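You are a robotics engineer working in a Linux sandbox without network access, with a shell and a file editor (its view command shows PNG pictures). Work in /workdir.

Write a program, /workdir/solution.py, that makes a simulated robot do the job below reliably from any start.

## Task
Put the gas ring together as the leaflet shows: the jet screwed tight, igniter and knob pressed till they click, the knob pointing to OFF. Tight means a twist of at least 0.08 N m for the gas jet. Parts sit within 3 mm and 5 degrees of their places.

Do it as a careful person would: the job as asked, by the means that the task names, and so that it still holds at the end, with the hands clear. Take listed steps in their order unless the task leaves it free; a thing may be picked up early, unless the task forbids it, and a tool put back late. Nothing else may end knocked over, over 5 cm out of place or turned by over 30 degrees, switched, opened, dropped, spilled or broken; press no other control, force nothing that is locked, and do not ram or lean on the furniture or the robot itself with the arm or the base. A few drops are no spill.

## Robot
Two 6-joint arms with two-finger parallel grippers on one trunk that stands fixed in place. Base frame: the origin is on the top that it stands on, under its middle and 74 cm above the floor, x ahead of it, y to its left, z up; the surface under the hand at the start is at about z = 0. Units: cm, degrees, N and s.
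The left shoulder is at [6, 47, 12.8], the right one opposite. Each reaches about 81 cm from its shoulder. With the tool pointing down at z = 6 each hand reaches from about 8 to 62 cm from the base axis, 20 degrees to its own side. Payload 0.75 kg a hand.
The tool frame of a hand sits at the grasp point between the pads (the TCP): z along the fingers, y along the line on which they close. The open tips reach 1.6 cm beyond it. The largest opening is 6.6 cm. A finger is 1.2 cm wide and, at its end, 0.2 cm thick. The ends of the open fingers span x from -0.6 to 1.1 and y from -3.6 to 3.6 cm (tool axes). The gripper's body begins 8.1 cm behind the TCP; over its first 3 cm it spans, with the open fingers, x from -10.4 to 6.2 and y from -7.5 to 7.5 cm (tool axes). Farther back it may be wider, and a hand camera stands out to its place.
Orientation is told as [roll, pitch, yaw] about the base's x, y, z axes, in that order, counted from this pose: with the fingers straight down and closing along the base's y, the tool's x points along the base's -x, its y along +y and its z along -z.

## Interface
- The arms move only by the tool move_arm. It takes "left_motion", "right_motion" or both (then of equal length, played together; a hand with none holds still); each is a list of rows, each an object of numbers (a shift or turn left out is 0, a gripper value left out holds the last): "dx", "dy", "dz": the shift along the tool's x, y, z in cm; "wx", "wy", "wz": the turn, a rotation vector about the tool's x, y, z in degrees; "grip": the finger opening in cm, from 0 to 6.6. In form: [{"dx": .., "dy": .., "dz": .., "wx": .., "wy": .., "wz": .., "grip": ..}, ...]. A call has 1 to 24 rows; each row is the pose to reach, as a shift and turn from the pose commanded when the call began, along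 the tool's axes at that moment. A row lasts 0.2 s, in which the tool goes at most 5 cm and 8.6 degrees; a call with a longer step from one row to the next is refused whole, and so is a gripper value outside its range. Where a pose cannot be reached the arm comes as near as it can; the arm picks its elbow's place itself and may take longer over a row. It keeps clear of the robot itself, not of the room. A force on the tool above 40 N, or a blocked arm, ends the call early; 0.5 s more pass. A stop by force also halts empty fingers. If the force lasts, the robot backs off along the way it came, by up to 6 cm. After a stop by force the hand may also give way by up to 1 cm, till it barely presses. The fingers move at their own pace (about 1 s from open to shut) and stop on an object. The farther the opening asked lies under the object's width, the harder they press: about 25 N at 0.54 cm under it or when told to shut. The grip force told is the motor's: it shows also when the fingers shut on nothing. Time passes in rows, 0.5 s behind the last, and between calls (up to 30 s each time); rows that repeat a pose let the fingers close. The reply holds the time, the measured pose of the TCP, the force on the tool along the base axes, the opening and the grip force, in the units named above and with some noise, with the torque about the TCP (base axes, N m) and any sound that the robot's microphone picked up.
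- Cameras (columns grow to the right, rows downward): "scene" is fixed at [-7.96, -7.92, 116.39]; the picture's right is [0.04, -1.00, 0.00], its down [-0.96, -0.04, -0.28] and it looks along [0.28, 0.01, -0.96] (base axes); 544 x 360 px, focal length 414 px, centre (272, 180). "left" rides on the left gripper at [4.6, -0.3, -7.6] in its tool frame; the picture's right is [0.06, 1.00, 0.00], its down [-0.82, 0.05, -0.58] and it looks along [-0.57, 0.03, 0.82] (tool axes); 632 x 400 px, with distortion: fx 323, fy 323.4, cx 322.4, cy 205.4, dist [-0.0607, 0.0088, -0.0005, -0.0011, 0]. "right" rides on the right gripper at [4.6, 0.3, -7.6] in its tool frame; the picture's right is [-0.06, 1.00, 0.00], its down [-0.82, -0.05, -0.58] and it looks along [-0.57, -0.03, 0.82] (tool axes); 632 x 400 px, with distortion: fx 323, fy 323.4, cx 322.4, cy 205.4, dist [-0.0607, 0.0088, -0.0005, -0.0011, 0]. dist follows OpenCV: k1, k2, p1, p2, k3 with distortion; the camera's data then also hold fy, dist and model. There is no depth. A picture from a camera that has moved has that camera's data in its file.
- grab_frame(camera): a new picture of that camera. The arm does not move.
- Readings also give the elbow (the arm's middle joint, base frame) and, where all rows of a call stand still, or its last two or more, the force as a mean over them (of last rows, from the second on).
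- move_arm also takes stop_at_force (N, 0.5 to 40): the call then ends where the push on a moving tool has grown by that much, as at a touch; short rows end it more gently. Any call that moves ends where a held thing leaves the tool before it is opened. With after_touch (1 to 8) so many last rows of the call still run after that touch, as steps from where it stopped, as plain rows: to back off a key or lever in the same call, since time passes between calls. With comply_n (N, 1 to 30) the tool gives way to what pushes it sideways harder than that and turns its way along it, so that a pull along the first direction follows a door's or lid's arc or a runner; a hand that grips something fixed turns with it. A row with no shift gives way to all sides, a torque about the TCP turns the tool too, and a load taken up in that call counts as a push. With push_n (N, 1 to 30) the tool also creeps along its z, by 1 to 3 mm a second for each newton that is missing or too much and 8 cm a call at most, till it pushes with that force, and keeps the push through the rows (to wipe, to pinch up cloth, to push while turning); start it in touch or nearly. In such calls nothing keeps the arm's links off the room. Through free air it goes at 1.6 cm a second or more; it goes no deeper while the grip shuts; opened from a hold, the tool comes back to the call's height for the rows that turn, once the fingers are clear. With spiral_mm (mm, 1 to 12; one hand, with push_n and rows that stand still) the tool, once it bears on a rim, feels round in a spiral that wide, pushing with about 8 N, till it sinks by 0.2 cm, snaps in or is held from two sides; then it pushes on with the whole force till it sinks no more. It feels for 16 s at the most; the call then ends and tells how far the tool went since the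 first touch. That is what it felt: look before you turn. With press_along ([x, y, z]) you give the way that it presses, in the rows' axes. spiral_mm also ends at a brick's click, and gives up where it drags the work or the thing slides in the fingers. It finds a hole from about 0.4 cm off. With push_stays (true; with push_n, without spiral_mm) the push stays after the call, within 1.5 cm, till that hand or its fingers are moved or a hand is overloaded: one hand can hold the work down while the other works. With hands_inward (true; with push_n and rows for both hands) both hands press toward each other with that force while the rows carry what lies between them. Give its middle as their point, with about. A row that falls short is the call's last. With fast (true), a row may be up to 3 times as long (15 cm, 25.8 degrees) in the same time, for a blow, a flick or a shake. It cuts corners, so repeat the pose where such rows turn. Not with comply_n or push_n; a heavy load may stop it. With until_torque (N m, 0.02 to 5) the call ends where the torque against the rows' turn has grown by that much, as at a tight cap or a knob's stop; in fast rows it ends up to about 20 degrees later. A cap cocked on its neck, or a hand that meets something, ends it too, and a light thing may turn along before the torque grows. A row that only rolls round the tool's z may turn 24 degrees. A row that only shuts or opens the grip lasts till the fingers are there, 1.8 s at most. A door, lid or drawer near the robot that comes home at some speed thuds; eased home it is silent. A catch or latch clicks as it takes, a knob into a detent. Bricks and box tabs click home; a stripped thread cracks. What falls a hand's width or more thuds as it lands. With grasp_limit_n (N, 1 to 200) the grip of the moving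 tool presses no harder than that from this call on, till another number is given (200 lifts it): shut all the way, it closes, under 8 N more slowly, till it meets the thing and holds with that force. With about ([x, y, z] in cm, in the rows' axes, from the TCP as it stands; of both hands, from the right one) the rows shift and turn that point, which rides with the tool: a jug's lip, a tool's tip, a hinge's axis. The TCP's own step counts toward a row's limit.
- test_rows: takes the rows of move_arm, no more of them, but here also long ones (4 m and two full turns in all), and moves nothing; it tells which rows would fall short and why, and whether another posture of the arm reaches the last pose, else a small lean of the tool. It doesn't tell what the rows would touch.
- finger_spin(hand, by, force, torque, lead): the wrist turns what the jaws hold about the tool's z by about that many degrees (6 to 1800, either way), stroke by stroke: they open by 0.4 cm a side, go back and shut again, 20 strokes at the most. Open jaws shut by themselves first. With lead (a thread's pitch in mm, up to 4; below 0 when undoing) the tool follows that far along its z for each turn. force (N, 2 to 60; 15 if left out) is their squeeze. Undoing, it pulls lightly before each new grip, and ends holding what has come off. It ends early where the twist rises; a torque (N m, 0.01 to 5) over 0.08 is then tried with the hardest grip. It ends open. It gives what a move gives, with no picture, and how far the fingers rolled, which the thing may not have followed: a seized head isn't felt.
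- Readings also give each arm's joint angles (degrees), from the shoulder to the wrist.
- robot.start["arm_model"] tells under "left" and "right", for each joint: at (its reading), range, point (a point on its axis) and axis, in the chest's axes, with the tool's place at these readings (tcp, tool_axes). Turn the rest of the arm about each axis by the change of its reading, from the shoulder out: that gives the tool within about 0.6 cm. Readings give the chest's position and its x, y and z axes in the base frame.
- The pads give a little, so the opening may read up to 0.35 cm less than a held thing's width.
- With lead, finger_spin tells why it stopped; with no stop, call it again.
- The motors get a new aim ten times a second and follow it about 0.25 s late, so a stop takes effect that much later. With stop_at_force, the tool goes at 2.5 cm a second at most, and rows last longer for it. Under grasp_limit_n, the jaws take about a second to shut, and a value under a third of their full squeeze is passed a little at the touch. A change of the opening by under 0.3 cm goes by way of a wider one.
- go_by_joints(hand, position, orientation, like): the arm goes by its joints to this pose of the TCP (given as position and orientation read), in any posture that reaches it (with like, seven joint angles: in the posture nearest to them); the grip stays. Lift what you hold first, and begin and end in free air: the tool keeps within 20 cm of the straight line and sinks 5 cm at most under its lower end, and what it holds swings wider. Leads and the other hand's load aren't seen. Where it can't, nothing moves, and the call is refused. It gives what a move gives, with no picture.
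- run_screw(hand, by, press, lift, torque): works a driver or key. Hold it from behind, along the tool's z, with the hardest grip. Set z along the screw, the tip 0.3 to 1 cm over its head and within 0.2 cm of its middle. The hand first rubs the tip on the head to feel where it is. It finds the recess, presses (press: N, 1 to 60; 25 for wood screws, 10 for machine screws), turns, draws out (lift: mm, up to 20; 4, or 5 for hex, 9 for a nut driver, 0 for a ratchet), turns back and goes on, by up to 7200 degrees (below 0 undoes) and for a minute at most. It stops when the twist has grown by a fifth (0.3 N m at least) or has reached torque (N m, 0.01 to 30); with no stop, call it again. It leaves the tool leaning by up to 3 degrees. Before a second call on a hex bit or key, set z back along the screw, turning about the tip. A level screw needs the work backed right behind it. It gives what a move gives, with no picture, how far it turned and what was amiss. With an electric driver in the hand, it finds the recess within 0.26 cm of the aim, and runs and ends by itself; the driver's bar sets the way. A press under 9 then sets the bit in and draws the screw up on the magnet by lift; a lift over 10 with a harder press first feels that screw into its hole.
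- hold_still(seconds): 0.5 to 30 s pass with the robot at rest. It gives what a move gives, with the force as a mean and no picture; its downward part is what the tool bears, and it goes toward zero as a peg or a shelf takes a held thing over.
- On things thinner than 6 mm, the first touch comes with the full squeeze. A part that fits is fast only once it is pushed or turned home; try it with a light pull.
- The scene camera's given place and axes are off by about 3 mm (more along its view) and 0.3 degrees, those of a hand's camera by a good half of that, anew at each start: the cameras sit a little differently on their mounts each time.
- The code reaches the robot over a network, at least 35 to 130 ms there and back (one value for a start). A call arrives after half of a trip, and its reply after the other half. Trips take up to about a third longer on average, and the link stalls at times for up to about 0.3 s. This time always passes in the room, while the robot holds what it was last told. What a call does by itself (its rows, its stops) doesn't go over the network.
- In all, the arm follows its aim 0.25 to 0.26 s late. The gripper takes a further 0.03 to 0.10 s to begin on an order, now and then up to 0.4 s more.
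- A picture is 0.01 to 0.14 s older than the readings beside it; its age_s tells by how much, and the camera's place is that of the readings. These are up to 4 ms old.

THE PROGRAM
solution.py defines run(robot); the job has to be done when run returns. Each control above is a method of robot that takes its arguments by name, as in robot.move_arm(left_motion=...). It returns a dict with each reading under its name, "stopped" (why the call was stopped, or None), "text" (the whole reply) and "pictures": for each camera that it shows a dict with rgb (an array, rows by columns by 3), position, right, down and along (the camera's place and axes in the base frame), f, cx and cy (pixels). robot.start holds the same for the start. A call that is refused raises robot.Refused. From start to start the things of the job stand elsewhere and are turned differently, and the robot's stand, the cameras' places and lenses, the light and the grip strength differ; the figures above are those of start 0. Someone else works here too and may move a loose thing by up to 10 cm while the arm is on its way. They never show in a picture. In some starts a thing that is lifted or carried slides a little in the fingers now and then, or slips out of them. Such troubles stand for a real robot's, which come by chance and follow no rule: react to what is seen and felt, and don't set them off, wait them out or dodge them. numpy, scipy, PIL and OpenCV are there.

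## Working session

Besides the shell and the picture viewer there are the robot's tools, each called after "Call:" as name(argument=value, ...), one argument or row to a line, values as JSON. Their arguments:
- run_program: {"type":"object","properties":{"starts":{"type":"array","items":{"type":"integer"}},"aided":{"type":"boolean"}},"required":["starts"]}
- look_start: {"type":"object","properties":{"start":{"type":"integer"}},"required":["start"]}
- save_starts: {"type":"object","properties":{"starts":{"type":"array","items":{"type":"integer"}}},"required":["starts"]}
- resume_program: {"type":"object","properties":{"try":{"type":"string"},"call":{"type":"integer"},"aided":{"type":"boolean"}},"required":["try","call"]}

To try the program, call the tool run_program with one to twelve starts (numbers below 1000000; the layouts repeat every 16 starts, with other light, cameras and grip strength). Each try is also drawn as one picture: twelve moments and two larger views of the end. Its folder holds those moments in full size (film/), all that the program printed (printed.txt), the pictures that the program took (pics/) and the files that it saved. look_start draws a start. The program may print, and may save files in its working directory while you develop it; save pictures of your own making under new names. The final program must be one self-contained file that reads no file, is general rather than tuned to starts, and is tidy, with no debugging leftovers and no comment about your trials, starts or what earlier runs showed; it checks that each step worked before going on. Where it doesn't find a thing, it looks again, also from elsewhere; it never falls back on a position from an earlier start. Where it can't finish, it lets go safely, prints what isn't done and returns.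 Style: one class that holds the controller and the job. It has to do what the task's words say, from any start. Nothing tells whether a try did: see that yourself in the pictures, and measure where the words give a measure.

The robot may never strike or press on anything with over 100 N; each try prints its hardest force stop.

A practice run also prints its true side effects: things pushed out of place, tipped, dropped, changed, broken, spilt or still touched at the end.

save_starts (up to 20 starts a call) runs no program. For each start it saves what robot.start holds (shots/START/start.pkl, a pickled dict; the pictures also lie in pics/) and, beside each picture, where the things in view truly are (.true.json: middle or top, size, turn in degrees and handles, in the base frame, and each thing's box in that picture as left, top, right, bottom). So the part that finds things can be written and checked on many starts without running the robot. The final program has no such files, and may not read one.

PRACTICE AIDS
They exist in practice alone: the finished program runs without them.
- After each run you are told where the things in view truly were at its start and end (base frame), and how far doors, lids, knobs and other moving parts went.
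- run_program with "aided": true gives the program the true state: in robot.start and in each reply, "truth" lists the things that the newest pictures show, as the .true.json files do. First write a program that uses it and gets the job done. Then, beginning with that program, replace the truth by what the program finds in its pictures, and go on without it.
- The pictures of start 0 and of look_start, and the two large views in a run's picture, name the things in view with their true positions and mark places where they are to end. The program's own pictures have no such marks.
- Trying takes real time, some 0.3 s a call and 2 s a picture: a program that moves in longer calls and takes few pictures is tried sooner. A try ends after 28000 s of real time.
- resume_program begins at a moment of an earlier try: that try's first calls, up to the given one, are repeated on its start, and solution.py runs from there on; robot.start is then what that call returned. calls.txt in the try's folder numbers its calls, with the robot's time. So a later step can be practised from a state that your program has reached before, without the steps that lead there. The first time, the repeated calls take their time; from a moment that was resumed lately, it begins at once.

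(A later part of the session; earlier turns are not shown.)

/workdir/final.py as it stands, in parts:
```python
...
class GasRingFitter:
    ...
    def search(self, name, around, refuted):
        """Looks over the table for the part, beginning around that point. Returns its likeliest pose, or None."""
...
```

```bash
cd /workdir && for d in runs/032_* runs/033_*; do echo == $d; grep -h "^located\|^  down\|^approach" $d/log.txt | awk '/^located/{l=$0} /^approach/{a=$0} /^  down/{match(l,/err\[[^]]*\]/); e1=substr(l,RSTART,RLENGTH); match($0,/err\[[^]]*\]/); e2=substr($0,RSTART,RLENGTH); match(l,/\[[^]]*\]/); p=substr(l,RSTART,RLENGTH); split(a,w," "); print w[2],w[3],p,e1,e2}' ; done | cut -c1-110 | head -120
```

```text
== runs/032_start0
gas jet [23.49 40.15 0.86] err[0.32 -0.57 0.12] err[0.32 -0.52 0.11]
gas jet [23.60 40.21 0.86] err[0.42 -0.52 0.13] err[0.30 -0.49 0.12]
gas jet [23.61 40.26 0.82] err[0.44 -0.46 0.10] err[0.31 -0.55 0.17]
gas jet [23.62 40.25 0.82] err[0.44 -0.47 0.08] err[0.33 -0.48 0.10]
gas jet [23.63 40.24 0.83] err[0.45 -0.48 0.11] err[0.30 -0.51 0.15]
gas jet [23.63 40.22 0.82] err[0.45 -0.51 0.09] err[0.31 -0.49 0.10]
gas jet [23.61 40.23 0.81] err[0.43 -0.50 0.08] err[0.32 -0.48 0.10]
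gas jet [23.62 40.22 0.87] err[0.44 -0.51 0.14] err[0.31 -0.61 0.18]
gas jet [23.62 40.24 0.83] err[0.43 -0.49 0.09] err[0.31 -0.46 0.11]
gas jet [23.60 40.24 0.81] err[0.42 -0.48 0.06] err[0.34 -0.47 0.11]
== runs/032_start19
gas jet [28.94 46.68 1.48] err[-0.04 -0.02 -0.08] err[-0.10 0.02 -0.01]
gas jet [25.53 4.23 6.90] err[0.19 0.14 0.06] err[0.10 0.18 0.11]
gas jet [25.53 4.23 6.90] err[0.19 0.14 0.06] err[0.14 0.01 0.10]
drip bowl [35.71 -46.25 1.11] err[-0.49 0.05 0.03] err[-0.44 -0.07 -0.02]
drip bowl [36.68 -1.31 4.68] err[0.08 -0.03 -0.10] err[0.11 -0.09 -0.13]
igniter left [45.82 15.34 0.40] err[0.05 0.10 -0.04] err[-0.01 -0.02 -0.10]
igniter left [45.80 15.37 0.38] err[0.04 0.13 -0.13] err[0.02 -0.03 -0.15]
igniter right [24.30 4.68 6.48] err[0.07 0.08 -0.03] err[0.30 0.24 -0.04]
burner body [19.28 -31.45 0.87] err[-0.32 0.25 -0.14] err[-0.29 0.19 -0.10]
flame crown [13.61 -10.92 -0.14] err[0.02 0.18 -0.23] err[0.09 0.18 -0.16]
burner cover [21.08 -46.20 0.98] err[-0.52 0.21 -0.02] err[-0.38 0.15 0.06]
pan support [37.10 28.83 1.31] err[0.01 -0.07 0.15] err[0.06 0.12 0.05]
control knob [20.92 14.96 0.12] err[0.02 0.18 0.07] err[0.25 -0.04 -0.05]
== runs/032_start33
gas jet [15.19 15.95 0.47] err[-0.30 -0.06 0.40] err[-0.27 0.07 0.14]
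gas jet [15.19 15.95 0.47] err[-0.30 -0.06 0.40] err[-0.16 -0.02 -0.04]
drip bowl [38.33 -44.01 0.77] err[-0.27 -0.01 -0.31] err[-0.27 -0.01 -0.27]
igniter left [14.29 24.59 0.02] err[-0.22 0.08 0.00] err[-0.31 -0.02 -0.02]
burner body [12.97 -23.78 0.95] err[-0.13 -0.09 -0.06] err[-0.14 -0.02 -0.06]
flame crown [29.83 -57.18 -0.12] err[-0.36 0.13 -0.21] err[-0.34 0.09 -0.21]
burner cover [9.56 -12.66 0.11] err[-0.24 -0.06 0.11] err[-0.28 -0.06 0.15]
pan support [35.61 24.26 1.20] err[-0.19 -0.04 0.04] err[-0.25 0.01 -0.05]
control knob [18.51 40.63 0.83] err[-0.30 -0.10 0.11] err[-0.29 -0.07 -0.16]
control knob [19.49 -1.55 6.13] err[-0.22 0.08 0.08] err[-0.20 0.11 0.05]
== runs/032_start7
gas jet [12.50 33.11 -0.09] err[-0.09 0.22 -0.16] err[-0.00 0.21 -0.17]
gas jet [12.50 33.11 -0.09] err[-0.09 0.22 -0.16] err[0.15 0.22 0.01]
drip bowl [34.01 -20.52 1.16] err[0.11 0.17 0.07] err[0.24 0.08 0.02]
igniter left [20.40 44.53 0.94] err[-0.19 0.05 -0.08] err[-0.10 0.08 -0.18]
burner body [23.86 -41.07 1.30] err[0.18 0.09 0.04] err[0.28 -0.06 0.08]
flame crown [37.56 -35.41 1.20] err[0.26 0.09 0.11] err[0.28 0.01 0.13]
burner cover [10.56 -9.02 -0.02] err[0.26 0.28 -0.02] err[0.25 0.25 -0.01]
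pan support [32.40 28.22 1.15] err[-0.09 0.11 -0.01] err[-0.11 0.21 -0.14]
pan support [32.88 28.72 1.03] err[-0.12 0.21 -0.13] err[-0.07 0.26 -0.06]
control knob [24.52 48.40 0.66] err[-0.19 0.03 -0.18] err[-0.20 -0.02 -0.23]
control knob [25.30 18.24 0.07] err[-0.03 0.31 0.02] err[0.02 0.19 -0.00]
control knob [19.43 9.03 6.16] err[0.03 0.12 0.11] err[0.49 0.17 -0.07]
== runs/033_start0
gas jet [23.40 38.58 1.13] err[0.34 -0.52 0.13] err[0.52 0.02 0.10]
gas jet [23.43 38.93 1.06] err[0.40 -0.16 0.11] err[0.51 -0.09 0.17]
gas jet [24.32 -1.18 6.21] err[0.31 -0.07 0.14] err[0.30 -0.14 0.06]
gas jet [24.32 -1.18 6.21] err[0.31 -0.07 0.14] err[0.26 -0.13 -0.01]
drip bowl [45.47 -42.92 0.78] err[0.07 -0.21 -0.31] err[-0.01 -0.22 -0.25]
igniter right [17.03 -2.50 0.09] err[0.22 -0.12 0.07] err[0.25 -0.10 0.04]
burner body [17.64 -25.57 -0.11] err[0.15 -0.17 -0.12] err[0.18 -0.15 -0.10]
flame crown [22.48 -43.71 0.89] err[0.08 -0.21 -0.20] err[0.14 -0.20 -0.13]
burner cover [24.99 -54.75 0.16] err[0.00 -0.21 -0.04] err[0.04 -0.14 -0.09]
pan support [41.52 32.25 0.77] err[0.47 -0.22 0.11] err[0.48 -0.16 0.06]
control knob [15.88 32.58 0.22] err[0.49 -0.22 0.17] err[0.50 -0.20 0.12]
== runs/033_start10
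gas jet [19.70 27.58 0.95] err[-0.21 0.28 -0.12] err[-0.18 0.27 -0.17]
gas jet [19.70 27.58 0.95] err[-0.21 0.28 -0.12] err[0.11 0.34 -0.08]
drip bowl [32.78 -18.63 0.98] err[0.29 0.36 -0.11] err[0.27 0.47 -0.16]
igniter left [22.58 24.86 0.91] err[-0.12 0.37 -0.11] err[-0.11 0.25 -0.15]
burner body [13.14 -25.49 -0.11] err[0.25 0.42 -0.12] err[0.23 0.46 -0.04]
flame crown [18.02 -14.78 0.59] err[0.20 0.44 -0.01] err[0.21 0.43 0.04]
burner cover [24.50 -40.63 1.09] err[0.39 0.27 0.09] err[0.34 0.33 0.07]
pan support [39.35 31.70 1.01] err[-0.04 0.39 -0.15] err[-0.12 0.40 -0.18]
control knob [20.58 44.14 0.87] err[-0.21 0.43 -0.18] err[-0.29 0.35 -0.28]
control knob [24.84 9.07 6.11] err[0.05 0.38 0.06] err[0.05 0.30 0.07]
== runs/033_start12
gas jet [18.03 14.20 0.13] err[0.22 0.21 0.06] err[0.24 0.12 0.01]
gas jet [18.03 14.20 0.13] err[0.22 0.21 0.06] err[0.35 0.12 0.01]
drip bowl [39.86 -23.00 1.00] err[0.25 0.10 -0.08] err[0.17 0.10 -0.14]
igniter right [15.55 2.48 -0.03] err[0.35 0.18 -0.05] err[0.37 0.30 -0.16]
burner body [17.93 -28.75 -0.07] err[0.14 0.25 -0.08] err[0.17 0.20 -0.03]
flame crown [13.98 -13.95 0.03] err[0.18 0.24 -0.06] err[0.23 0.22 -0.04]
burner cover [17.93 -38.08 -0.03] err[0.13 0.22 -0.03] err[0.18 0.17 0.02]
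pan support [36.25 27.66 1.10] err[0.25 0.16 -0.06] err[0.26 0.18 -0.03]
control knob [25.19 48.04 0.03] err[0.18 0.14 -0.02] err[0.21 0.12 -0.10]
== runs/033_start15
gas jet [21.56 28.82 0.94] err[0.07 0.23 -0.13] err[0.08 0.21 -0.08]
gas jet [21.56 28.82 0.94] err[0.07 0.23 -0.13] err[-0.03 0.10 -0.06]
drip bowl [51.63 -28.09 0.92] err[0.13 0.21 -0.16] err[0.11 0.16 -0.20]
== runs/033_start5
gas jet [32.71 54.33 -0.02] err[-0.78 0.43 -0.09] err[-0.80 0.49 -0.07]
gas jet [32.71 54.33 -0.02] err[-0.78 0.43 -0.09] err[-0.15 0.46 -0.01]
drip bowl [35.81 -45.36 0.97] err[0.55 0.25 0.18] err[0.58 0.25 0.05]
igniter left [17.15 21.08 -0.01] err[-0.34 0.27 -0.03] err[-0.29 0.18 -0.07]
burner body [49.89 -27.96 1.02] err[0.38 0.43 0.01] err[0.28 0.38 0.09]
flame crown [21.05 -31.43 0.89] err[0.32 0.41 0.19] err[0.30 0.39 0.11]
flame crown [29.39 -10.65 0.11] err[0.19 0.45 0.02] err[0.15 0.45 -0.01]
burner cover [20.30 -23.85 1.16] err[0.10 0.34 0.16] err[0.00 0.37 0.07]
pan support [33.88 34.21 1.16] err[-0.51 0.41 0.00] err[-0.48 0.43 -0.01]
control knob [45.52 46.74 0.96] err[-0.67 0.55 -0.09] err[-0.33 0.61 -0.20]
== runs/033_start8
gas jet [32.47 10.33 -0.03] err[-0.32 0.13 -0.10] err[-0.33 0.07 -0.11]
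gas jet [32.47 10.33 -0.03] err[-0.32 0.13 -0.10] err[-0.23 -0.02 0.03]
drip bowl [38.11 -46.85 1.16] err[-0.69 0.04 0.08] err[-0.66 -0.09 0.04]
drip bowl [29.73 -6.39 4.52] err[-0.27 -0.08 -0.16] err[-0.24 -0.06 -0.08]
igniter left [19.33 34.89 0.89] err[-0.27 0.19 -0.13] err[-0.17 0.16 -0.11]
burner body [19.97 -48.87 0.93] err[-0.82 0.23 -0.08] err[-0.65 0.25 -0.09]
flame crown [23.64 -31.39 1.01] err[-0.56 0.01 -0.08] err[-0.53 -0.02 -0.05]
burner cover [13.68 -25.48 0.66] err[-0.43 0.04 -0.07] err[-0.46 0.08 -0.02]
pan support [36.56 30.06 0.50] err[-0.21 0.00 -0.16] err[-0.21 0.01 -0.15]
control knob [10.66 14.70 0.16] err[-0.22 0.29 0.12] err[4.37 6.31 0.07]
control knob [6.08 8.54 0.10] err[-0.19 0.25 0.05] err[-0.24 0.26 0.13]
control knob [18.06 -1.26 6.18] err[-0.21 0.16 0.13] err[0.15 -0.11 0.03]
```

```bash
cd /workdir && cat src/d_xfind.py | sed -n 1,171p
```

```text
# ---------------------------------------------------------------- spotting things on the table

GRID = 0.25
PLAN = np.stack(np.meshgrid(np.arange(0, 68, GRID), np.arange(-72, 82, GRID), indexing="ij"), -1)


def from_above(view, mask, z):
    """The picture laid onto the level z of PLAN, and where that holds."""
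    points = np.dstack([PLAN, np.full(PLAN.shape[:2], z)])
    pixels, ray = project(view, points), points - view.T[:3, 3]
    distance = np.linalg.norm(ray, axis=2)
    rgb = cv2.GaussianBlur(view.rgb, (0, 0), float(np.clip(0.08 * view.lens[0, 0] / abs(ray[0, 0, 2]), 0.5, 3)))
    return sample(rgb, pixels), (sample(mask, pixels) > 0.99) & (distance < 56) & (ray[..., 2] < -0.45 * distance)


def likeness(view, rgb, colour):
    """A measure that is greater on things of that colour than on the table or on a board."""
    light, yellow, red = np.array(tones(rgb)) - view.grey[:, None, None]
    return {"black": -2.5 * light, "brass": 5 * (yellow - 0.7 * red), "white": 2.5 * light - 4 * np.hypot(yellow, red),
            "steel": 0.6 * light - 6 * np.hypot(yellow, red), "blue": -4 * (yellow + red)}[colour]


def blueness(views, z):
    """The level z of PLAN, from 1 on a board to -1 on wood; 0 where it is grey or no picture shows it."""
    total, count = np.zeros((2, *PLAN.shape[:2]), np.float32)
    for view in views:
        rgb, valid = from_above(view, view.table, z)
        total += valid * np.clip(likeness(view, rgb, "blue"), -1, 1)
        count += valid
    return total / np.maximum(count, 1)


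def spot_boards(blue):
    """Poses of the board-sized blue rectangles."""
    blue, boards, middle = blue.copy(), [], np.array(blue.shape[::-1]) / 2
    while True:
        found = []
        for turn in range(-90, 90, 2):
            warp = cv2.getRotationMatrix2D(middle, -turn, 1)
            warp[:, 2] += 350 - middle
            mean = cv2.blur(cv2.warpAffine(blue, warp, (700, 700)), tuple(int(size) for size in 2 * BOARD_HALF[::-1] / GRID))
            _, score, _, pixel = cv2.minMaxLoc(mean)
            found.append((score, *(PLAN[0, 0] + GRID * (cv2.invertAffineTransform(warp) @ (*pixel, 1))[::-1]), turn))
        score, *place = max(found)
        if score < 0.25:
            return boards
        boards.append(on_table(place))
        blue[np.all(np.abs((PLAN - place[:2]) @ boards[-1][:2, :2]) < BOARD_HALF + 1, 2)] = -1


def wood_ends(blue):
    """The y at which the table ends on the left, as far as the pictures show it."""
    far = blue[PLAN[:, 0, 0] > 20][:, PLAN[0, :, 1] > 50]
    evidence = np.sum(far < -0.6, 0) - 2 * np.sum((np.abs(far) < 0.4) & (far != 0), 0)
    return 50 + GRID * float(np.argmax(np.cumsum(evidence)))


def contrast_peaks(measure, valid, pairs, count=3):
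    """Places on PLAN where the measure is greater at the first than at the second point of the pairs, as (score, x, y)."""
    rows, columns = (np.flatnonzero(valid.any(axis)) for axis in (1, 0))
    if not len(rows):
        return []
    box = slice(rows[0], rows[-1] + 1), slice(columns[0], columns[-1] + 1)
    steps = np.round(np.asarray(pairs) / GRID).astype(int)
    margin, (height, width) = np.abs(steps).max(), valid[box].shape
    padded = np.pad(np.where(valid, measure, np.nan)[box].astype(np.float32), margin, constant_values=np.nan)
    total, seen = np.zeros((2, height, width), np.float32)
    for pair in steps + margin:
        inner, outer = (padded[i:i + height, j:j + width] for i, j in pair)
        step = np.tanh(inner - outer)
        total += np.nan_to_num(step)
        seen += ~np.isnan(step)
    score = cv2.GaussianBlur(total / np.maximum(seen, 0.75 * len(pairs)), (0, 0), 0.8)
    i, j = np.nonzero((score > 0.3) & (score == cv2.dilate(score, np.ones((9, 9), np.uint8))))
    return sorted(zip(score[i, j], *PLAN[box][i, j].T), reverse=True)[:count]


def ring_pairs(inner, outer, count=12):
    return [(inner * way, outer * way) for way in (rotation(a * EZ)[:2, 0] for a in np.arange(count) * 360 / count)]


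def frame_pairs(turn):
    return [(apply(turned(EZ, turn + quarter), [(FOOT, y, 0), (FOOT + out, y, 0)])[:, :2])
            for quarter in (0, 90, 180, 270) for y, out in ((-6, -1.3), (-3, 1.3), (3, -1.3), (6, 1.3))]


# How each part shows from above: its colour, the height of what shows, and for each turn pairs of points on and beside it.
SIGNS = {"gas jet": ("brass", 0.8, {0: ring_pairs(0.4, 1.7)}),
         "drip bowl": ("black", 1.2, {0: ring_pairs(6.3, 8.8, 16)}),
         "igniter": ("white", 1.2, {0: ring_pairs(0.1, 1.3)}),
         "burner body": ("steel", 2.4, {0: ring_pairs(1.8, 4.4)}),
         "flame crown": ("brass", 0.9, {0: ring_pairs(2.7, 4.1) + ring_pairs(2.7, 1.2, 6)}),
         "burner cover": ("black", 1.0, {0: ring_pairs(2.1, 4.1)}),
         "pan support": ("black", 2.2, {turn: frame_pairs(turn) for turn in range(0, 90, 5)}),
         "control knob": ("black", 0.8, {0: ring_pairs(1.1, 3.0)})}


def spot_part(name, view, mask, level=BOARD_TOP / 2):
    """Places where the part may lie on that level, the likeliest first."""
    colour, height, patterns = SIGNS[name]
    rgb, valid = from_above(view, mask, level + height)
    measure, spots = likeness(view, rgb, colour), []
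    for score, x, y, turn in sorted(((*peak, turn) for turn, pairs in patterns.items()
                                     for peak in contrast_peaks(measure, valid, pairs)), reverse=True):
        if all(np.hypot(*(spot.point[:2] - (x, y))) > 1.5 for spot in spots):
            spots.append(Record(score=float(score), point=np.array([x, y, level + height]), turn=turn, view=view))
    return spots[:3]


def relief(things, point, reach):
    """A function that gives the height of these things under points up to reach from point."""
    steps, eye = np.linspace(-reach, reach, 100), np.array([point[0], point[1], 1e3])
    rays = unit(np.stack([*np.meshgrid(steps, steps, indexing="ij"), np.full((100, 100), -1e3)], -1).reshape(-1, 3))
    near = [(solids, T) for solids, T in things if clearance(np.array([(*point[:2], 2, 1.5 * reach + 4)]), [(solids, T)]) < 0]
    heights = (1e3 + rays[:, 2] * first_hit(near, eye, rays)).reshape(100, 100)
    return lambda points: heights[tuple(np.clip((points[:, :2] - eye[:2]) * 49.5 / reach + 50, 0, 99).astype(int).T)]


def resting(name, axes, point, ground):
    """The pose in which a part with these axes comes to rest over point. Where its middle overhangs an edge, it leans."""
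    part = PARTS[name]

    def dropped(lean):
        T = pose((*point[:2], 0), rotation(lean) @ axes) @ pose(-part.middle)
        points = apply(T, part.skin)
        rise = ground(points) - points[:, 2]
        return rise.max(), shifted(T, rise.max() * EZ), points[rise > rise.max() - 0.1].mean(0)

    overhang = np.cross(EZ, point - dropped(0 * EZ)[2])
    leans = range(0, 29 if np.linalg.norm(overhang) > 0.25 * part.radius and np.ptp(ground(apply(dropped(0 * EZ)[1], part.skin))) > 0.2 else 1)
    return min((dropped(lean * unit(overhang)) for lean in leans), key=lambda option: option[0])[1]


def rests_about(name, axes, point, ground):
    """The different ways in which a part with these axes can rest near point."""
    poses = []
    for shift in ((0, 0, 0), (0.7, 0, 0), (-0.7, 0, 0), (0, 0.7, 0), (0, -0.7, 0)):
        T = resting(name, axes, point + shift, ground)
        if all(np.linalg.norm(difference(T, other)[2:] / (0.3, 6, 6, 6)) > 1 for other in poses):
            poses.append(T)
    return poses


def marked_turns(name, T, view):
    """The two turns about the part's axis at which its mark stands out most, above all by being brighter."""
    turns = np.arange(0, 360, 2.0)
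    on, beside = (project(view, [apply(T @ turned(EZ, turn), points) for turn in turns]) for points in MARKS[name])
    light, yellow, red = np.subtract(tones(sample(view.rgb, on)), tones(sample(view.rgb, beside)))
    contrast = np.tanh(1.5 * np.maximum(light, -0.4 * light) + 2 * np.hypot(yellow, red))
    contrast = np.mean(contrast * (sample(view.free, on) * sample(view.free, beside) > 0.99), 1)
    contrast = cv2.GaussianBlur(np.tile(contrast, 3), (0, 0), 1.0)[len(turns):-len(turns), 0]
    first = turns[np.argmax(contrast)]
    return first, turns[np.argmax(contrast - 9 * (np.abs(wrap(turns - first)) < 40))]


def bore_agreement(view, T, hiders):
    """From 1, where the jet's end that faces the camera looks as it should (a dull bore or a brass nozzle), to -1."""
    facing, shades = unit(view.T[:3, 3] - T[:3, 3]) @ T[:3, 2], []
    for radius in (0.2, 0.64):
        points = apply(inverse(view.T) @ T, circle(radius, JET_BARREL * (facing > 0)))
        points = points[first_hit(hiders, np.zeros(3), unit(points)) > np.linalg.norm(points, axis=1)]
        if len(points) < 4:
            return 0.0
        shades.append(np.median(likeness(view, sample(view.rgb, to_pixels(view, points))[None], "brass")))
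    return float(np.sign(facing) * ramp(abs(facing), 0.35, 0.65) * (1 - 2 * ramp(shades[1] - shades[0], 0.3, 0.9)))


def tilt_of(T):
    return angle_between(T[:3, 2], EZ)
```

```bash
cd /workdir && sed -n '/CHECKPOINT 418/,$p' runs/033_start0/log.txt | cut -c1-170; echo; sed -n '/CHECKPOINT 389/,/CHECKPOINT 4/p' runs/033_start8/log.txt | cut -c1-170
```

```text
CHECKPOINT 418 control knob t=623 real=990
located control knob #423 [15.88 32.58 0.22] err[0.49 -0.22 0.17] T1/0 y0
approach control knob left tilt 25 cost 1.6 pad [0.35 1.05] goal [24.43 -6.24 6.20] T0 real=1003
  down q0.77 err[0.50 -0.20 0.12] T0/0 y0 miss [-0.05 0.12 0.04 0.23 0.16 -0.29] #434 F[1.70 -0.30 4.20] w3.17
  load q0.76 s0.91 [0.06 0.01 0.06 0.56 -0.23 -1.67] err[0.43 -0.13 0.16] T1/1 y-0 #437 F[-0.90 -0.10 -1.40] w1.31
  load q0.75 s0.91 [-0.01 0.00 -0.01 0.10 0.17 -0.01] err[0.26 -0.09 -0.03] T1/1 y0 #440 F[0.40 -0.70 1.40] w1.31
     base [0.04 0.10 -0.12 -0.13 -0.15 -0.13]
      SEEN [-1.32 0.02 3.51] y-1.0 t0.9 TRUE [-1.30 0.10 3.25] y-1.0 t1
  load q0.73 s0.90 [0.00 0.00 -0.00 0.18 -0.01 -0.12] err[0.28 -0.04 -0.06] T3/3 y0 #445 F[0.00 0.70 -0.50] w1.31
     base [-0.01 0.01 -0.14 0.03 -0.04 0.12]
      SEEN [-0.04 -0.00 1.95] y0.2 t2.8 TRUE [-0.10 0.00 1.85] y0.0 t3
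  lined up [-0.02 -0.11 1.89 -0.22 -2.61 -0.38] #454 F[-1.20 0.40 -0.30] w1.31
  lowered 1.33 [-0.70 -0.13 1.34 -0.11 -0.23 -0.95] #456 F[0.30 -1.70 8.90] w1.32 TRUE [-0.70 -0.10 1.25] y-1.0 t5
    #457 t=695.1 ['the left tool went since the first touch: [-0.74, 0.24, -0.69]']
  SPIRAL [-0.76 0.23 -0.69 0.35 0.43 -2.69] #457 F[-1.50 0.30 2.10] w1.30 TRUE [-1.50 0.10 0.75] y2.0 t34
  press_home False #457 F[-1.50 0.30 2.10] w1.30
  load q0.49 s0.60 [0.24 -0.02 -0.24 0.97 18.09 -5.46] err[0.37 -0.09 0.20] T18/34 y0 #460 F[0.40 2.00 -0.50] w1.30
     base [-0.01 0.00 -0.10 0.01 -0.03 -0.04]
      SEEN [-0.25 0.68 2.64] y3.0 t17.8 TRUE [-0.40 0.80 2.35] y3.0 t34
  load q0.60 s0.72 [-0.06 -0.01 0.06 -1.49 0.61 -2.15] err[0.44 -0.12 0.16] T2/15 y1 #464 F[-0.80 3.50 -0.60] w1.30
     base [0.02 -0.05 -0.05 -0.15 -0.17 -0.06]
      SEEN [-0.08 0.02 1.88] y2.0 t1.4 TRUE [-0.30 0.10 1.65] y1.0 t15
  lined up [-0.04 0.03 1.50 -0.53 -0.05 0.00] #468 F[-1.20 0.50 -0.80] w1.30
  lowered 1.34 [-0.09 -0.18 1.34 -0.77 -0.32 -0.12] #469 F[-3.40 8.10 4.20] w1.30 TRUE [-0.30 -0.10 1.25] y-1.0 t16
    #470 t=710.0 ['the left tool went since the first touch: [0.1, 0.12, -0.61]', 'stopped in row 2 (left hand): it sank and bears again, or is held from two sides; the c
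  SPIRAL [0.10 0.10 -0.64 -0.00 0.00 0.13] #470 F[1.00 -2.50 3.50] w1.30 TRUE [-0.20 0.00 0.65] y0.0 t12
  press_home False #470 F[1.00 -2.50 3.50] w1.30
  load q0.64 s0.81 [-0.06 0.01 0.01 0.69 0.37 -0.57] err[0.27 -0.11 0.02] T1/11 y1 #473 F[-0.80 1.20 -0.80] w1.30
     base [-0.02 -0.00 -0.10 -0.18 -0.08 -0.01]
      SEEN [-0.10 0.08 3.10] y0.7 t0.8 TRUE [-0.20 0.20 2.95] y0.0 t11
  load q0.64 s0.82 [-0.00 0.00 0.00 -0.01 -0.33 -0.09] err[0.35 -0.15 0.07] T0/11 y1 #476 F[-0.60 -0.80 2.00] w1.30
     base [0.03 -0.01 -0.04 -0.17 -0.17 0.03]
      SEEN [-0.02 -0.03 1.88] y-0.1 t0.5 TRUE [-0.20 0.10 1.75] y-1.0 t11
  lined up [-0.02 0.02 1.74 0.38 0.52 0.09] #482 F[0.50 -3.00 -0.90] w1.30
  lowered 0.71 [0.00 -0.07 0.71 -0.24 -0.18 0.10] #485 F[0.70 -6.60 3.60] w1.30 TRUE [-0.20 0.00 0.65] y0.0 t11
    #486 t=729.9 ['the left tool went since the first touch: [0.13, 0.02, -0.63]', 'heard: snap', 'stopped in row 2 (left hand): it sank and bears again, or is held from 
  SPIRAL [0.11 0.02 -0.62 -0.86 -0.36 0.15] #486 F[-0.60 0.30 0.20] w1.28 TRUE [-0.00 0.00 0.05] y1.0 t1
  press_home True #486 F[-0.60 0.30 0.20] w1.28
     base [0.00 -0.08 -0.08 -0.09 -0.09 -0.05]
INSPECT control knob #490 q0.81 SEEN [0.03 0.03 0.17] y1.4 t1.6 TRUE [-0.00 0.00 0.05] y1.0 t0 True
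     base [0.03 -0.01 -0.02 0.10 -0.08 0.02]
INSPECT burner cover #495 q0.55 SEEN [0.09 0.09 0.13] y104.9 t1.1 TRUE [0.10 0.10 0.05] y29.0 t0 True
located burner cover #495 [37.00 -6.12 8.18] err[0.21 -0.21 0.08] T1/0
     base [0.02 0.00 -0.02 0.01 -0.08 -0.06]
INSPECT pan support #499 q0.83 SEEN [0.01 -0.04 0.03] y0.2 t0.1 TRUE [0.00 0.00 0.04] y180.0 t0 True
located pan support #499 [36.93 -6.24 6.15] err[0.24 -0.24 -0.01] T0/0 y0
END t=752 real=1261 calls 500 cpu=98 mem=282 8

CHECKPOINT 389 pan support t=592 real=902
located pan support #394 [36.56 30.06 0.50] err[-0.21 0.00 -0.16] T4/3 y-1
approach pan support left tilt -10 cost 1.0 pad [0.35 1.05] goal [29.74 -6.47 6.12] T0 real=913
  down q0.74 err[-0.21 0.01 -0.15] T4/3 y-1 miss [0.08 -0.08 0.00 -0.21 -0.28 -0.24] #405 F[2.80 -1.00 -0.80] w6.19
  load q0.82 s0.89 [0.06 0.01 -0.07 -0.53 -0.42 0.09] err[-0.20 0.07 -0.08] T3/3 y-0 #408 F[0.30 -0.10 -7.90] w4.78
  load q0.75 s0.84 [0.00 0.00 -0.00 0.03 0.05 0.04] err[-0.27 0.05 0.08] T0/1 y-1 #411 F[-0.50 3.70 -5.00] w4.78
     base [-0.10 0.10 -0.12 -0.11 -0.20 0.19]
      SEEN [-0.10 -0.29 2.55] y-0.1 t0.2 TRUE [-0.19 -0.35 2.24] y0.0 t1
  load q0.73 s0.86 [-0.01 -0.00 0.01 0.07 -0.70 -0.01] err[-0.30 0.00 0.13] T2/2 y-1 #420 F[-0.70 1.90 -4.10] w4.78
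     base [0.02 -0.09 -0.02 -0.24 -0.28 -0.02]
      SEEN [0.03 -0.10 0.98] y0.2 t2.0 TRUE [0.01 -0.24 0.84] y0.0 t2
  lined up [-0.01 -0.04 0.56 1.78 0.50 0.14] #429 F[-2.00 6.90 -6.00] w4.78
  lowered 0.55 [0.01 -0.16 0.53 -0.34 0.22 0.18] #430 F[0.30 -0.80 3.20] w4.78 TRUE [0.01 -0.24 0.44] y0.0 t0
    #431 t=642.2 ['the left tool went since the first touch: [0.02, 0.14, -0.16]', 'stopped in row 2 (left hand): it sank and bears again, or is held from two sides; the 
  SPIRAL [0.02 0.16 -0.17 -1.43 -0.33 0.38] #431 F[0.80 -0.50 -0.20] w4.78 TRUE [0.01 -0.14 0.24] y0.0 t1
  load q0.72 s0.90 [0.07 -0.02 0.08 1.32 1.74 0.07] err[-0.29 0.03 0.06] T1/1 y-1 #432 F[0.80 -0.50 -0.20] w4.78
     base [0.06 -0.02 0.02 -0.19 -0.33 -0.03]
      SEEN [0.01 0.05 0.28] y0.3 t1.2 TRUE [0.01 -0.14 0.24] y0.0 t1
  press_home False #432 F[0.80 -0.50 -0.20] w4.78
  load q0.76 s0.99 [-0.02 -0.00 0.02 0.12 -0.43 0.09] err[-0.33 0.04 0.11] T2/1 y-0 #435 F[0.20 -2.20 -5.50] w4.79
     base [0.04 -0.00 -0.02 -0.17 -0.26 0.04]
      SEEN [-0.15 0.13 1.57] y0.6 t1.9 TRUE [-0.10 -0.04 1.44] y0.0 t1
  load q0.73 s0.88 [-0.01 -0.00 -0.00 -0.03 -0.16 0.02] err[-0.25 0.04 0.09] T0/1 y-1 #441 F[-1.30 3.80 -6.50] w4.79
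     base [0.03 0.01 -0.02 -0.15 -0.25 0.02]
      SEEN [-0.05 -0.11 0.94] y0.2 t0.3 TRUE [-0.09 -0.24 0.84] y0.0 t1
  lined up [0.06 -0.04 0.70 2.00 0.24 -0.00] #449 F[-1.20 7.20 -5.10] w4.79
  lowered 0.58 [0.06 -0.19 0.55 -0.49 0.28 -0.13] #450 F[1.00 -1.60 2.80] w4.79 TRUE [0.11 -0.24 0.44] y0.0 t0
    #451 t=672.4 ['the left tool went since the first touch: [-0.21, 0.24, -0.52]', 'stopped in row 2 (left hand): it sank and bears again, or is held from two sides; the
  SPIRAL [-0.23 0.25 -0.53 -2.07 -0.71 1.02] #451 F[1.50 -1.90 -2.00] w4.81 TRUE [-0.10 0.06 0.04] y0.0 t0
  load q0.72 s0.90 [0.06 -0.01 0.01 1.13 2.45 0.86] err[-0.32 0.01 0.04] T0/0 y-1 #452 F[1.50 -1.90 -2.00] w4.81
     base [-0.01 -0.05 0.03 -0.25 -0.43 -0.08]
      SEEN [-0.09 0.18 0.02] y-0.1 t0.6 TRUE [-0.10 0.06 0.04] y0.0 t0
  press_home True #452 F[1.50 -1.90 -2.00] w4.81
     base [0.06 -0.00 -0.05 -0.20 -0.21 0.01]
INSPECT pan support #456 q0.71 SEEN [-0.04 0.08 0.08] y-0.1 t0.1 TRUE [-0.10 0.06 0.04] y0.0 t0 True
CHECKPOINT 456 control knob t=676 real=1107
```

```bash
cd /workdir && cat > t56.py <<'E'
import re,glob,sys,numpy as np
for d in sorted(sum((glob.glob(f'runs/{r}_*') for r in sys.argv[1:]),[])):
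    L=open(d+'/log.txt').read().split('\n'); name=''
    for i,l in enumerate(L):
        if l.startswith('approach'): name=l.split(' tilt')[0][9:]
        if 'lined up' in l:
            a=np.array(re.search(r'\[(.*?)\]',l).group(1).split(),float); fa=np.array(re.search(r'F\[(.*?)\]',l).group(1).split(),float)
            j=next((j for j in range(i,min(i+5,len(L))) if 'lowered' in L[j]),None)
            if j is None: continue
            b=np.array(re.search(r'\[(.*?)\]',L[j]).group(1).split(),float); fb=np.array(re.search(r'F\[(.*?)\]',L[j]).group(1).split(),float)
            k=next((k for k in range(j,min(j+12,len(L))) if 'press_home' in L[k]),j); sp=any('SPIRAL' in x for x in L[j:k])
            print(d[5:].replace('start',''),name[-12:].ljust(12),'up %.2f z%.2f t%.1f'%(np.hypot(*a[:2]),a[2],np.hypot(*a[3:5])),'| dn %.2f z%.2f dF%.1f'%(np.hypot(*b[:2]),b[2],fb[2]-fa[2]),L[j].split('TRUE')[-1][:30],'SP' if sp else '',L[k].split()[1])
E
python t56.py 032 033
```

```text
032_19 gas jet left up 0.03 z1.13 t0.1 | dn 0.17 z0.18 dF8.9  [0.11 -0.14 0.65] y239.0 t2 SP True
032_19 p bowl right up 0.06 z1.89 t0.5 | dn 0.18 z0.57 dF10.0  [-0.00 0.06 0.62] y9.0 t5 SP True
032_19 p bowl right up 0.01 z1.80 t0.4 | dn 0.07 z1.07 dF0.7  [-0.10 0.16 1.21] y0.0 t1 SP True
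032_19 gniter right up 0.01 z1.08 t0.5 | dn 0.12 z0.28 dF6.2  [0.08 0.13 0.66] y125.0 t1 SP True
032_19 r body right up 0.05 z1.84 t0.3 | dn 0.13 z0.02 dF5.3  [-0.00 0.06 0.04] y228.0 t0  True
032_19  crown right up 0.04 z0.77 t0.6 | dn 0.11 z0.03 dF3.8  [0.10 0.06 0.06] y208.0 t0  True
032_19  cover right up 0.05 z1.03 t0.5 | dn 0.18 z0.22 dF6.7  [0.10 0.16 0.15] y24.0 t1  True
032_19 support left up 0.82 z1.34 t6.7 | dn 0.33 z0.40 dF9.8  [0.01 -0.24 0.74] y270.0 t2 SP True
032_19 ol knob left up 0.20 z1.82 t0.8 | dn 0.12 z1.26 dF3.8  [0.09 0.03 1.25] y0.0 t1 SP True
032_33 gas jet left up 0.01 z1.20 t0.4 | dn 0.43 z0.29 dF10.9  [0.20 -0.40 0.65] y73.0 t4 SP True
032_33 p bowl right up 0.05 z1.97 t0.3 | dn 0.11 z-0.08 dF12.1  [0.10 0.10 0.12] y1.0 t0  True
032_33 igniter left up 0.21 z0.72 t0.8 | dn 0.10 z0.07 dF0.2  [-0.01 -0.10 0.16] y6.0 t1  True
032_33 r body right up 0.03 z1.79 t0.8 | dn 0.08 z0.03 dF0.2  [0.00 0.00 0.04] y158.0 t1  True
032_33  crown right up 0.09 z0.80 t0.7 | dn 0.09 z0.18 dF1.2  [0.10 0.10 0.16] y207.0 t0  True
032_33  cover right up 0.02 z1.00 t0.3 | dn 0.08 z0.22 dF2.1  [0.20 0.10 0.15] y9.0 t0  True
032_33 support left up 0.02 z0.62 t0.9 | dn 0.06 z0.06 dF4.4  [0.00 -0.10 0.04] y-90.0 t0  True
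032_33 l knob right up 0.02 z1.76 t1.0 | dn 0.15 z1.41 dF13.6  [0.00 0.20 1.25] y0.0 t3 SP True
032_7 gas jet left up 0.02 z0.88 t0.9 | dn 0.11 z-0.02 dF4.2  [0.00 0.00 0.35] y-54.0 t0  True
032_7 p bowl right up 0.03 z1.74 t0.4 | dn 0.12 z-0.03 dF2.6  [0.10 0.07 0.12] y-1.0 t0  True
032_7 igniter left up 0.01 z0.88 t0.7 | dn 0.10 z0.11 dF0.8  [-0.01 -0.07 0.16] y159.0 t0  True
032_7 r body right up 0.08 z2.00 t0.2 | dn 0.16 z0.90 dF5.0  [0.10 0.17 0.84] y123.0 t2 SP True
032_7  crown right up 0.04 z0.72 t0.9 | dn 0.18 z0.14 dF3.4  [0.10 0.17 0.06] y213.0 t1  True
032_7  cover right up 0.02 z1.13 t0.8 | dn 0.15 z0.26 dF12.4  [0.10 0.27 0.25] y63.0 t1  True
032_7 support left up 0.04 z0.57 t0.9 | dn 0.17 z-0.04 dF3.8  [0.10 -0.03 0.04] y89.0 t0  True
032_7 l knob right up 0.03 z1.50 t0.9 | dn 0.16 z1.21 dF10.9  [0.20 0.18 1.25] y0.0 t2 SP True
033_0 as jet right up 0.04 z0.98 t0.5 | dn 0.04 z-0.04 dF9.2  [0.00 0.00 0.35] y149.0 t0  True
033_0 p bowl right up 0.03 z1.86 t1.4 | dn 0.09 z0.52 dF2.2  [-0.10 0.00 0.62] y1.0 t1 SP True
033_0 gniter right up 0.04 z0.91 t0.4 | dn 0.16 z0.57 dF4.0  [0.09 0.10 0.66] y266.0 t1 SP True
033_0 r body right up 0.04 z1.88 t0.1 | dn 0.11 z-0.01 dF5.3  [0.00 0.00 0.04] y11.0 t0  True
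033_0  crown right up 0.01 z0.94 t0.3 | dn 0.05 z0.00 dF10.0  [0.10 0.00 0.06] y90.0 t0  True
033_0  cover right up 0.22 z0.89 t0.4 | dn 0.06 z0.19 dF3.0  [0.10 0.00 0.15] y29.0 t0  True
033_0 support left up 0.05 z0.67 t1.0 | dn 0.04 z0.11 dF9.8  [0.00 0.00 0.04] y180.0 t0  True
033_0 ol knob left up 0.11 z1.89 t2.6 | dn 0.71 z1.34 dF9.2  [-0.70 -0.10 1.25] y-1.0 t5 SP False
033_0 ol knob left up 0.05 z1.50 t0.5 | dn 0.20 z1.34 dF5.0  [-0.30 -0.10 1.25] y-1.0 t16 SP False
033_0 ol knob left up 0.03 z1.74 t0.6 | dn 0.07 z0.71 dF4.5  [-0.20 0.00 0.65] y0.0 t11 SP True
033_10 gas jet left up 0.04 z1.02 t0.7 | dn 0.14 z0.21 dF3.3  [0.00 -0.10 0.65] y208.0 t2 SP True
033_10 p bowl right up 0.04 z1.72 t0.2 | dn 0.12 z0.50 dF-1.2  [0.10 0.00 0.52] y1.0 t0  True
033_10 igniter left up 0.03 z1.08 t1.1 | dn 0.17 z0.45 dF4.2  [-0.01 -0.10 0.66] y248.0 t1 SP True
033_10 r body right up 0.23 z1.89 t0.9 | dn 0.27 z1.59 dF3.9  [0.20 0.20 1.54] y-7.0 t1 SP True
033_10  crown right up 0.15 z0.88 t0.3 | dn 0.11 z0.06 dF1.1  [0.10 0.10 0.06] y213.0 t0  True
033_10  cover right up 0.19 z0.88 t1.1 | dn 0.11 z0.22 dF5.3  [0.20 0.20 0.15] y265.0 t0  True
033_10 support left up 0.05 z0.62 t1.6 | dn 0.16 z0.08 dF7.3  [0.10 -0.10 0.04] y-90.0 t0  True
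033_10 ol knob left up 0.04 z1.67 t0.6 | dn 0.13 z0.05 dF12.1  [-0.00 0.00 0.05] y-1.0 t1  True
033_12 gas jet left up 0.01 z0.83 t0.3 | dn 0.02 z0.03 dF12.3  [0.00 0.00 0.35] y-11.0 t0  True
033_12 p bowl right up 0.03 z1.71 t0.7 | dn 0.13 z-0.05 dF6.5  [0.20 0.10 0.12] y0.0 t0  True
033_12 gniter right up 0.16 z1.16 t0.2 | dn 0.16 z-0.06 dF0.8  [-0.01 0.00 0.36] y93.0 t2  True
033_12 r body right up 0.04 z1.79 t0.3 | dn 0.20 z1.20 dF1.6  [0.20 0.10 1.24] y140.0 t1 SP True
033_12  crown right up 0.03 z0.77 t0.7 | dn 0.15 z0.06 dF3.9  [0.00 0.10 0.06] y91.0 t1  True
033_12  cover right up 0.02 z0.75 t0.2 | dn 0.11 z0.23 dF14.3  [0.00 0.10 0.25] y-24.0 t1  True
033_12 support left up 0.04 z0.49 t2.7 | dn 0.17 z0.13 dF8.9  [0.10 -0.10 0.04] y180.0 t0  True
033_12 ol knob left up 0.03 z1.68 t0.2 | dn 0.04 z0.06 dF14.3  [-0.00 0.00 0.05] y-1.0 t0  True
033_15 gas jet left up 0.04 z0.88 t0.8 | dn 0.09 z-0.00 dF2.0  [-0.00 0.03 0.35] y202.0 t0  True
033_15 p bowl right up 0.05 z1.58 t1.1 | dn 0.21 z0.57 dF0.1  [-0.00 0.23 0.62] y0.0 t0 SP True
033_5 gas jet left up 0.05 z0.86 t0.5 | dn 0.11 z0.22 dF5.3  [0.10 -0.10 0.65] y206.0 t2 SP True
033_5 p bowl right up 0.01 z1.65 t1.3 | dn 0.20 z0.00 dF5.0  [0.00 0.00 0.12] y-2.0 t0  True
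033_5 igniter left up 0.04 z0.95 t0.5 | dn 0.09 z-0.13 dF2.1  [-0.01 0.00 0.16] y-12.0 t1  True
033_5 r body right up 0.03 z1.90 t0.5 | dn 0.17 z1.38 dF2.3  [0.00 0.20 1.34] y10.0 t1 SP True
033_5  crown right up 0.02 z0.81 t0.5 | dn 0.12 z0.07 dF0.2  [0.10 0.10 0.06] y-70.0 t180  True
033_5  cover right up 0.01 z0.78 t1.1 | dn 0.15 z0.17 dF4.8  [0.00 0.20 0.15] y154.0 t1  True
033_5 support left up 0.12 z0.72 t3.9 | dn 0.05 z0.11 dF5.1  [0.00 0.00 0.04] y90.0 t0  True
033_5 ol knob left up 0.10 z1.70 t0.1 | dn 0.07 z0.13 dF9.8  [-0.10 0.10 0.05] y-1.0 t1  True
033_8 gas jet left up 0.12 z0.96 t0.7 | dn 0.34 z0.41 dF2.6  [0.21 -0.33 0.75] y-46.0 t1 SP True
033_8 p bowl right up 0.02 z1.76 t1.2 | dn 0.11 z0.74 dF2.2  [-0.00 0.06 0.81] y0.0 t1 SP True
033_8 p bowl right up 0.06 z1.61 t0.8 | dn 0.21 z0.81 dF1.3  [-0.10 0.06 0.91] y1.0 t1 SP True
033_8 igniter left up 0.05 z1.14 t0.7 | dn 0.10 z0.52 dF1.7  [0.09 0.03 0.76] y78.0 t5 SP True
033_8 r body right up 0.03 z1.81 t1.2 | dn 0.08 z0.04 dF0.9  [0.00 -0.04 0.14] y0.0 t1  True
033_8  crown right up 0.04 z0.80 t0.5 | dn 0.08 z0.02 dF11.8  [-0.00 0.06 0.06] y147.0 t0  True
033_8  cover right up 0.01 z0.90 t0.3 | dn 0.10 z0.08 dF15.2  [0.10 0.16 0.05] y61.0 t0  True
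033_8 support left up 0.04 z0.56 t1.8 | dn 0.16 z0.53 dF9.2  [0.01 -0.24 0.44] y0.0 t0 SP False
033_8 support left up 0.07 z0.70 t2.0 | dn 0.20 z0.55 dF7.9  [0.11 -0.24 0.44] y0.0 t0 SP True
033_8 l knob right up 0.01 z1.52 t0.9 | dn 0.04 z0.16 dF10.2  [-0.01 0.02 0.05] y-1.0 t0  True
```

```bash
cd /workdir && cat > t57.py <<'E'
import re,glob,sys,numpy as np
rows=[]
for d in sorted(sum((glob.glob(f'runs/{r}_*') for r in sys.argv[1:]),[])):
    L=open(d+'/log.txt').read().split('\n'); name=''
    for i,l in enumerate(L):
        if l.startswith('approach'): name=l.split(' tilt')[0][9:]; tilt=int(l.split(' tilt ')[1].split()[0]); goal=np.array(re.search(r'goal \[(.*?)\]',l).group(1).split(),float)
        if 'lined up' in l:
            a=np.array(re.search(r'\[(.*?)\]',l).group(1).split(),float)
            j=next((j for j in range(i,min(i+5,len(L))) if 'lowered' in L[j]),None)
            if j is None: continue
            b=np.array(re.search(r'\[(.*?)\]',L[j]).group(1).split(),float)
            sh=np.array([6,47 if name.endswith('left') else -47]); r=goal[:2]-sh; R=np.linalg.norm(r); r/=R; t=np.array([-r[1],r[0]])
            rows.append((name.rsplit(' ',1)[0],R,tilt,a[:2]@r,b[:2]@r,b[:2]@t,a[2]-b[2],a[3:5]@t,b[3:5]@t))
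for n in sorted({r[0] for r in rows}):
    print(n); 
    for r in rows:
        if r[0]==n: print('   R%.0f tilt %3d  up_r %5.2f dn_r %5.2f dn_t %5.2f drop %.2f  pitch %5.1f %5.1f'%r[1:])
A=np.array([r[1:] for r in rows]); print(np.median(A,0).round(2),A.std(0).round(2))
E
python t57.py 032 033
```

```text
burner body
   R55 tilt -10  up_r  0.05 dn_r  0.12 dn_t -0.07 drop 1.82  pitch  -0.2  -0.2
   R48 tilt   0  up_r -0.03 dn_r  0.04 dn_t  0.06 drop 1.76  pitch   0.6  -0.6
   R57 tilt -30  up_r  0.08 dn_r  0.15 dn_t -0.06 drop 1.10  pitch   0.1  -0.7
   R51 tilt   0  up_r  0.00 dn_r  0.08 dn_t  0.07 drop 1.89  pitch  -0.1  -0.3
   R60 tilt -20  up_r -0.22 dn_r  0.26 dn_t  0.07 drop 0.30  pitch   0.9  -0.7
   R56 tilt -10  up_r  0.04 dn_r  0.20 dn_t  0.01 drop 0.59  pitch   0.2  -0.5
   R60 tilt -20  up_r  0.01 dn_r  0.15 dn_t  0.08 drop 0.52  pitch   0.4  -0.5
   R47 tilt   5  up_r  0.01 dn_r  0.06 dn_t -0.06 drop 1.77  pitch   0.9  -0.7
burner cover
   R55 tilt   5  up_r  0.05 dn_r  0.17 dn_t -0.05 drop 0.81  pitch   0.2  -0.4
   R48 tilt   0  up_r -0.00 dn_r  0.08 dn_t -0.01 drop 0.78  pitch   0.3  -0.4
   R57 tilt -15  up_r -0.02 dn_r  0.15 dn_t  0.04 drop 0.87  pitch  -0.3  -0.2
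   R51 tilt  -5  up_r  0.03 dn_r  0.05 dn_t  0.04 drop 0.70  pitch   0.2  -0.4
   R60 tilt -20  up_r -0.18 dn_r  0.11 dn_t  0.01 drop 0.66  pitch   1.0  -0.6
   R56 tilt  10  up_r  0.02 dn_r  0.10 dn_t  0.04 drop 0.52  pitch   0.1  -0.6
   R60 tilt -20  up_r  0.01 dn_r  0.14 dn_t  0.03 drop 0.61  pitch   1.1  -0.5
   R47 tilt -10  up_r -0.01 dn_r  0.10 dn_t  0.01 drop 0.82  pitch   0.2  -0.3
control knob
   R51 tilt  -5  up_r -0.07 dn_r  0.12 dn_t  0.03 drop 0.56  pitch   0.6  -0.6
   R43 tilt   0  up_r -0.01 dn_r  0.12 dn_t  0.08 drop 0.35  pitch   0.5  -0.1
   R53 tilt -15  up_r -0.03 dn_r  0.13 dn_t -0.08 drop 0.29  pitch   0.3  -0.5
   R56 tilt  25  up_r  0.10 dn_r -0.11 dn_t -0.70 drop 0.55  pitch  -1.1  -0.2
   R56 tilt  25  up_r -0.04 dn_r  0.14 dn_t -0.14 drop 0.16  pitch  -0.5  -0.8
   R56 tilt  25  up_r -0.03 dn_r  0.07 dn_t -0.02 drop 1.03  pitch   0.5  -0.3
   R46 tilt   5  up_r  0.02 dn_r -0.05 dn_t  0.12 drop 1.62  pitch   0.2  -0.1
   R51 tilt   0  up_r -0.01 dn_r  0.04 dn_t  0.02 drop 1.62  pitch   0.1  -0.2
   R45 tilt   0  up_r -0.03 dn_r -0.03 dn_t -0.06 drop 1.57  pitch  -0.0   0.2
   R43 tilt  -5  up_r -0.01 dn_r -0.01 dn_t -0.03 drop 1.36  pitch   0.5  -0.5
drip bowl
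   R55 tilt -10  up_r  0.02 dn_r  0.15 dn_t -0.11 drop 1.32  pitch  -0.2  -0.6
   R55 tilt -10  up_r -0.00 dn_r  0.07 dn_t  0.02 drop 0.73  pitch   0.3  -0.6
   R48 tilt   0  up_r  0.05 dn_r  0.11 dn_t  0.01 drop 2.05  pitch  -0.2  -0.3
   R58 tilt -15  up_r -0.01 dn_r  0.12 dn_t -0.03 drop 1.77  pitch   0.4  -0.4
   R51 tilt   0  up_r  0.01 dn_r  0.05 dn_t  0.07 drop 1.34  pitch   0.7  -0.3
   R60 tilt  15  up_r  0.04 dn_r -0.04 dn_t -0.11 drop 1.22  pitch   0.2  -0.3
   R56 tilt -10  up_r  0.03 dn_r  0.12 dn_t -0.05 drop 1.76  pitch  -0.0  -0.3
   R63 tilt -25  up_r  0.03 dn_r  0.20 dn_t  0.07 drop 1.01  pitch  -1.0  -0.4
   R60 tilt -15  up_r -0.00 dn_r  0.19 dn_t -0.05 drop 1.65  pitch   1.3  -0.2
   R47 tilt   0  up_r  0.00 dn_r  0.07 dn_t -0.08 drop 1.02  pitch   0.9  -0.5
   R47 tilt   0  up_r -0.06 dn_r  0.20 dn_t  0.06 drop 0.80  pitch   0.8  -0.8
flame crown
   R55 tilt  -5  up_r  0.04 dn_r  0.11 dn_t -0.04 drop 0.74  pitch   0.5  -0.2
   R48 tilt   0  up_r -0.08 dn_r  0.08 dn_t -0.03 drop 0.62  pitch   0.6  -0.2
   R58 tilt -10  up_r  0.04 dn_r  0.18 dn_t -0.02 drop 0.58  pitch   0.8  -0.5
   R51 tilt   0  up_r  0.01 dn_r  0.05 dn_t  0.00 drop 0.94  pitch  -0.1   0.0
   R60 tilt -20  up_r  0.15 dn_r  0.10 dn_t  0.05 drop 0.82  pitch  -0.0  -0.5
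   R56 tilt -10  up_r -0.02 dn_r  0.14 dn_t  0.07 drop 0.71  pitch   0.7  -0.6
   R60 tilt -20  up_r -0.02 dn_r  0.11 dn_t -0.04 drop 0.74  pitch   0.5  -0.3
   R47 tilt   0  up_r  0.02 dn_r  0.07 dn_t -0.04 drop 0.78  pitch   0.5  -0.2
gas jet
   R57 tilt -45  up_r -0.02 dn_r  0.17 dn_t  0.00 drop 0.95  pitch  -0.1  -0.6
   R59 tilt -15  up_r  0.00 dn_r  0.41 dn_t  0.12 drop 0.91  pitch   0.1  -1.0
   R50 tilt   5  up_r  0.02 dn_r  0.09 dn_t  0.06 drop 0.90  pitch   0.7  -0.1
   R51 tilt   0  up_r  0.03 dn_r  0.04 dn_t  0.00 drop 1.02  pitch   0.2   0.1
   R53 tilt   0  up_r  0.04 dn_r  0.13 dn_t  0.04 drop 0.81  pitch   0.4  -0.4
   R57 tilt -10  up_r  0.01 dn_r  0.01 dn_t  0.02 drop 0.80  pitch   0.0   0.0
   R49 tilt   0  up_r  0.01 dn_r  0.08 dn_t  0.05 drop 0.88  pitch   0.8  -0.3
   R51 tilt   0  up_r -0.02 dn_r  0.11 dn_t  0.03 drop 0.64  pitch   0.5  -0.2
   R58 tilt -15  up_r  0.10 dn_r  0.34 dn_t  0.07 drop 0.55  pitch   0.6  -0.9
igniter
   R53 tilt  45  up_r  0.01 dn_r  0.09 dn_t -0.07 drop 0.80  pitch   0.5  -0.1
   R57 tilt -15  up_r -0.21 dn_r  0.07 dn_t  0.07 drop 0.65  pitch   0.8  -0.1
   R48 tilt   5  up_r -0.01 dn_r  0.09 dn_t  0.06 drop 0.77  pitch   0.7  -0.1
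   R49 tilt   0  up_r  0.04 dn_r  0.15 dn_t -0.03 drop 0.34  pitch   0.4  -0.3
   R50 tilt   0  up_r -0.02 dn_r  0.17 dn_t  0.04 drop 0.63  pitch  -0.4  -0.5
   R54 tilt  -5  up_r  0.15 dn_r  0.15 dn_t -0.02 drop 1.22  pitch  -0.2  -0.4
   R49 tilt   0  up_r  0.04 dn_r  0.05 dn_t -0.08 drop 1.08  pitch   0.4   0.1
   R57 tilt  15  up_r  0.04 dn_r -0.09 dn_t -0.04 drop 0.62  pitch  -0.7  -0.0
pan support
   R58 tilt  -5  up_r -0.82 dn_r  0.27 dn_t -0.19 drop 0.94  pitch   6.6  -0.2
   R59 tilt -10  up_r  0.02 dn_r -0.03 dn_t  0.06 drop 0.56  pitch   0.9  -0.2
   R50 tilt  -5  up_r  0.04 dn_r  0.17 dn_t  0.01 drop 0.61  pitch   0.8  -0.2
   R62 tilt -15  up_r  0.04 dn_r  0.04 dn_t  0.01 drop 0.56  pitch   0.9  -0.4
   R53 tilt   0  up_r -0.02 dn_r  0.12 dn_t  0.10 drop 0.54  pitch   1.6  -0.3
   R57 tilt  -5  up_r -0.03 dn_r  0.16 dn_t  0.08 drop 0.36  pitch   2.6  -0.5
   R51 tilt   0  up_r -0.05 dn_r  0.05 dn_t -0.01 drop 0.61  pitch   3.8   0.0
   R59 tilt -10  up_r  0.03 dn_r  0.15 dn_t -0.06 drop 0.03  pitch   1.8  -0.2
   R59 tilt -10  up_r  0.06 dn_r  0.20 dn_t -0.02 drop 0.15  pitch   1.9  -0.3
[ 5.478e+01 -5.000e+00  1.000e-02  1.100e-01  1.000e-02  8.000e-01
  4.400e-01 -3.300e-01] [ 4.83 13.18  0.11  0.09  0.1   0.46  1.02  0.24]
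```

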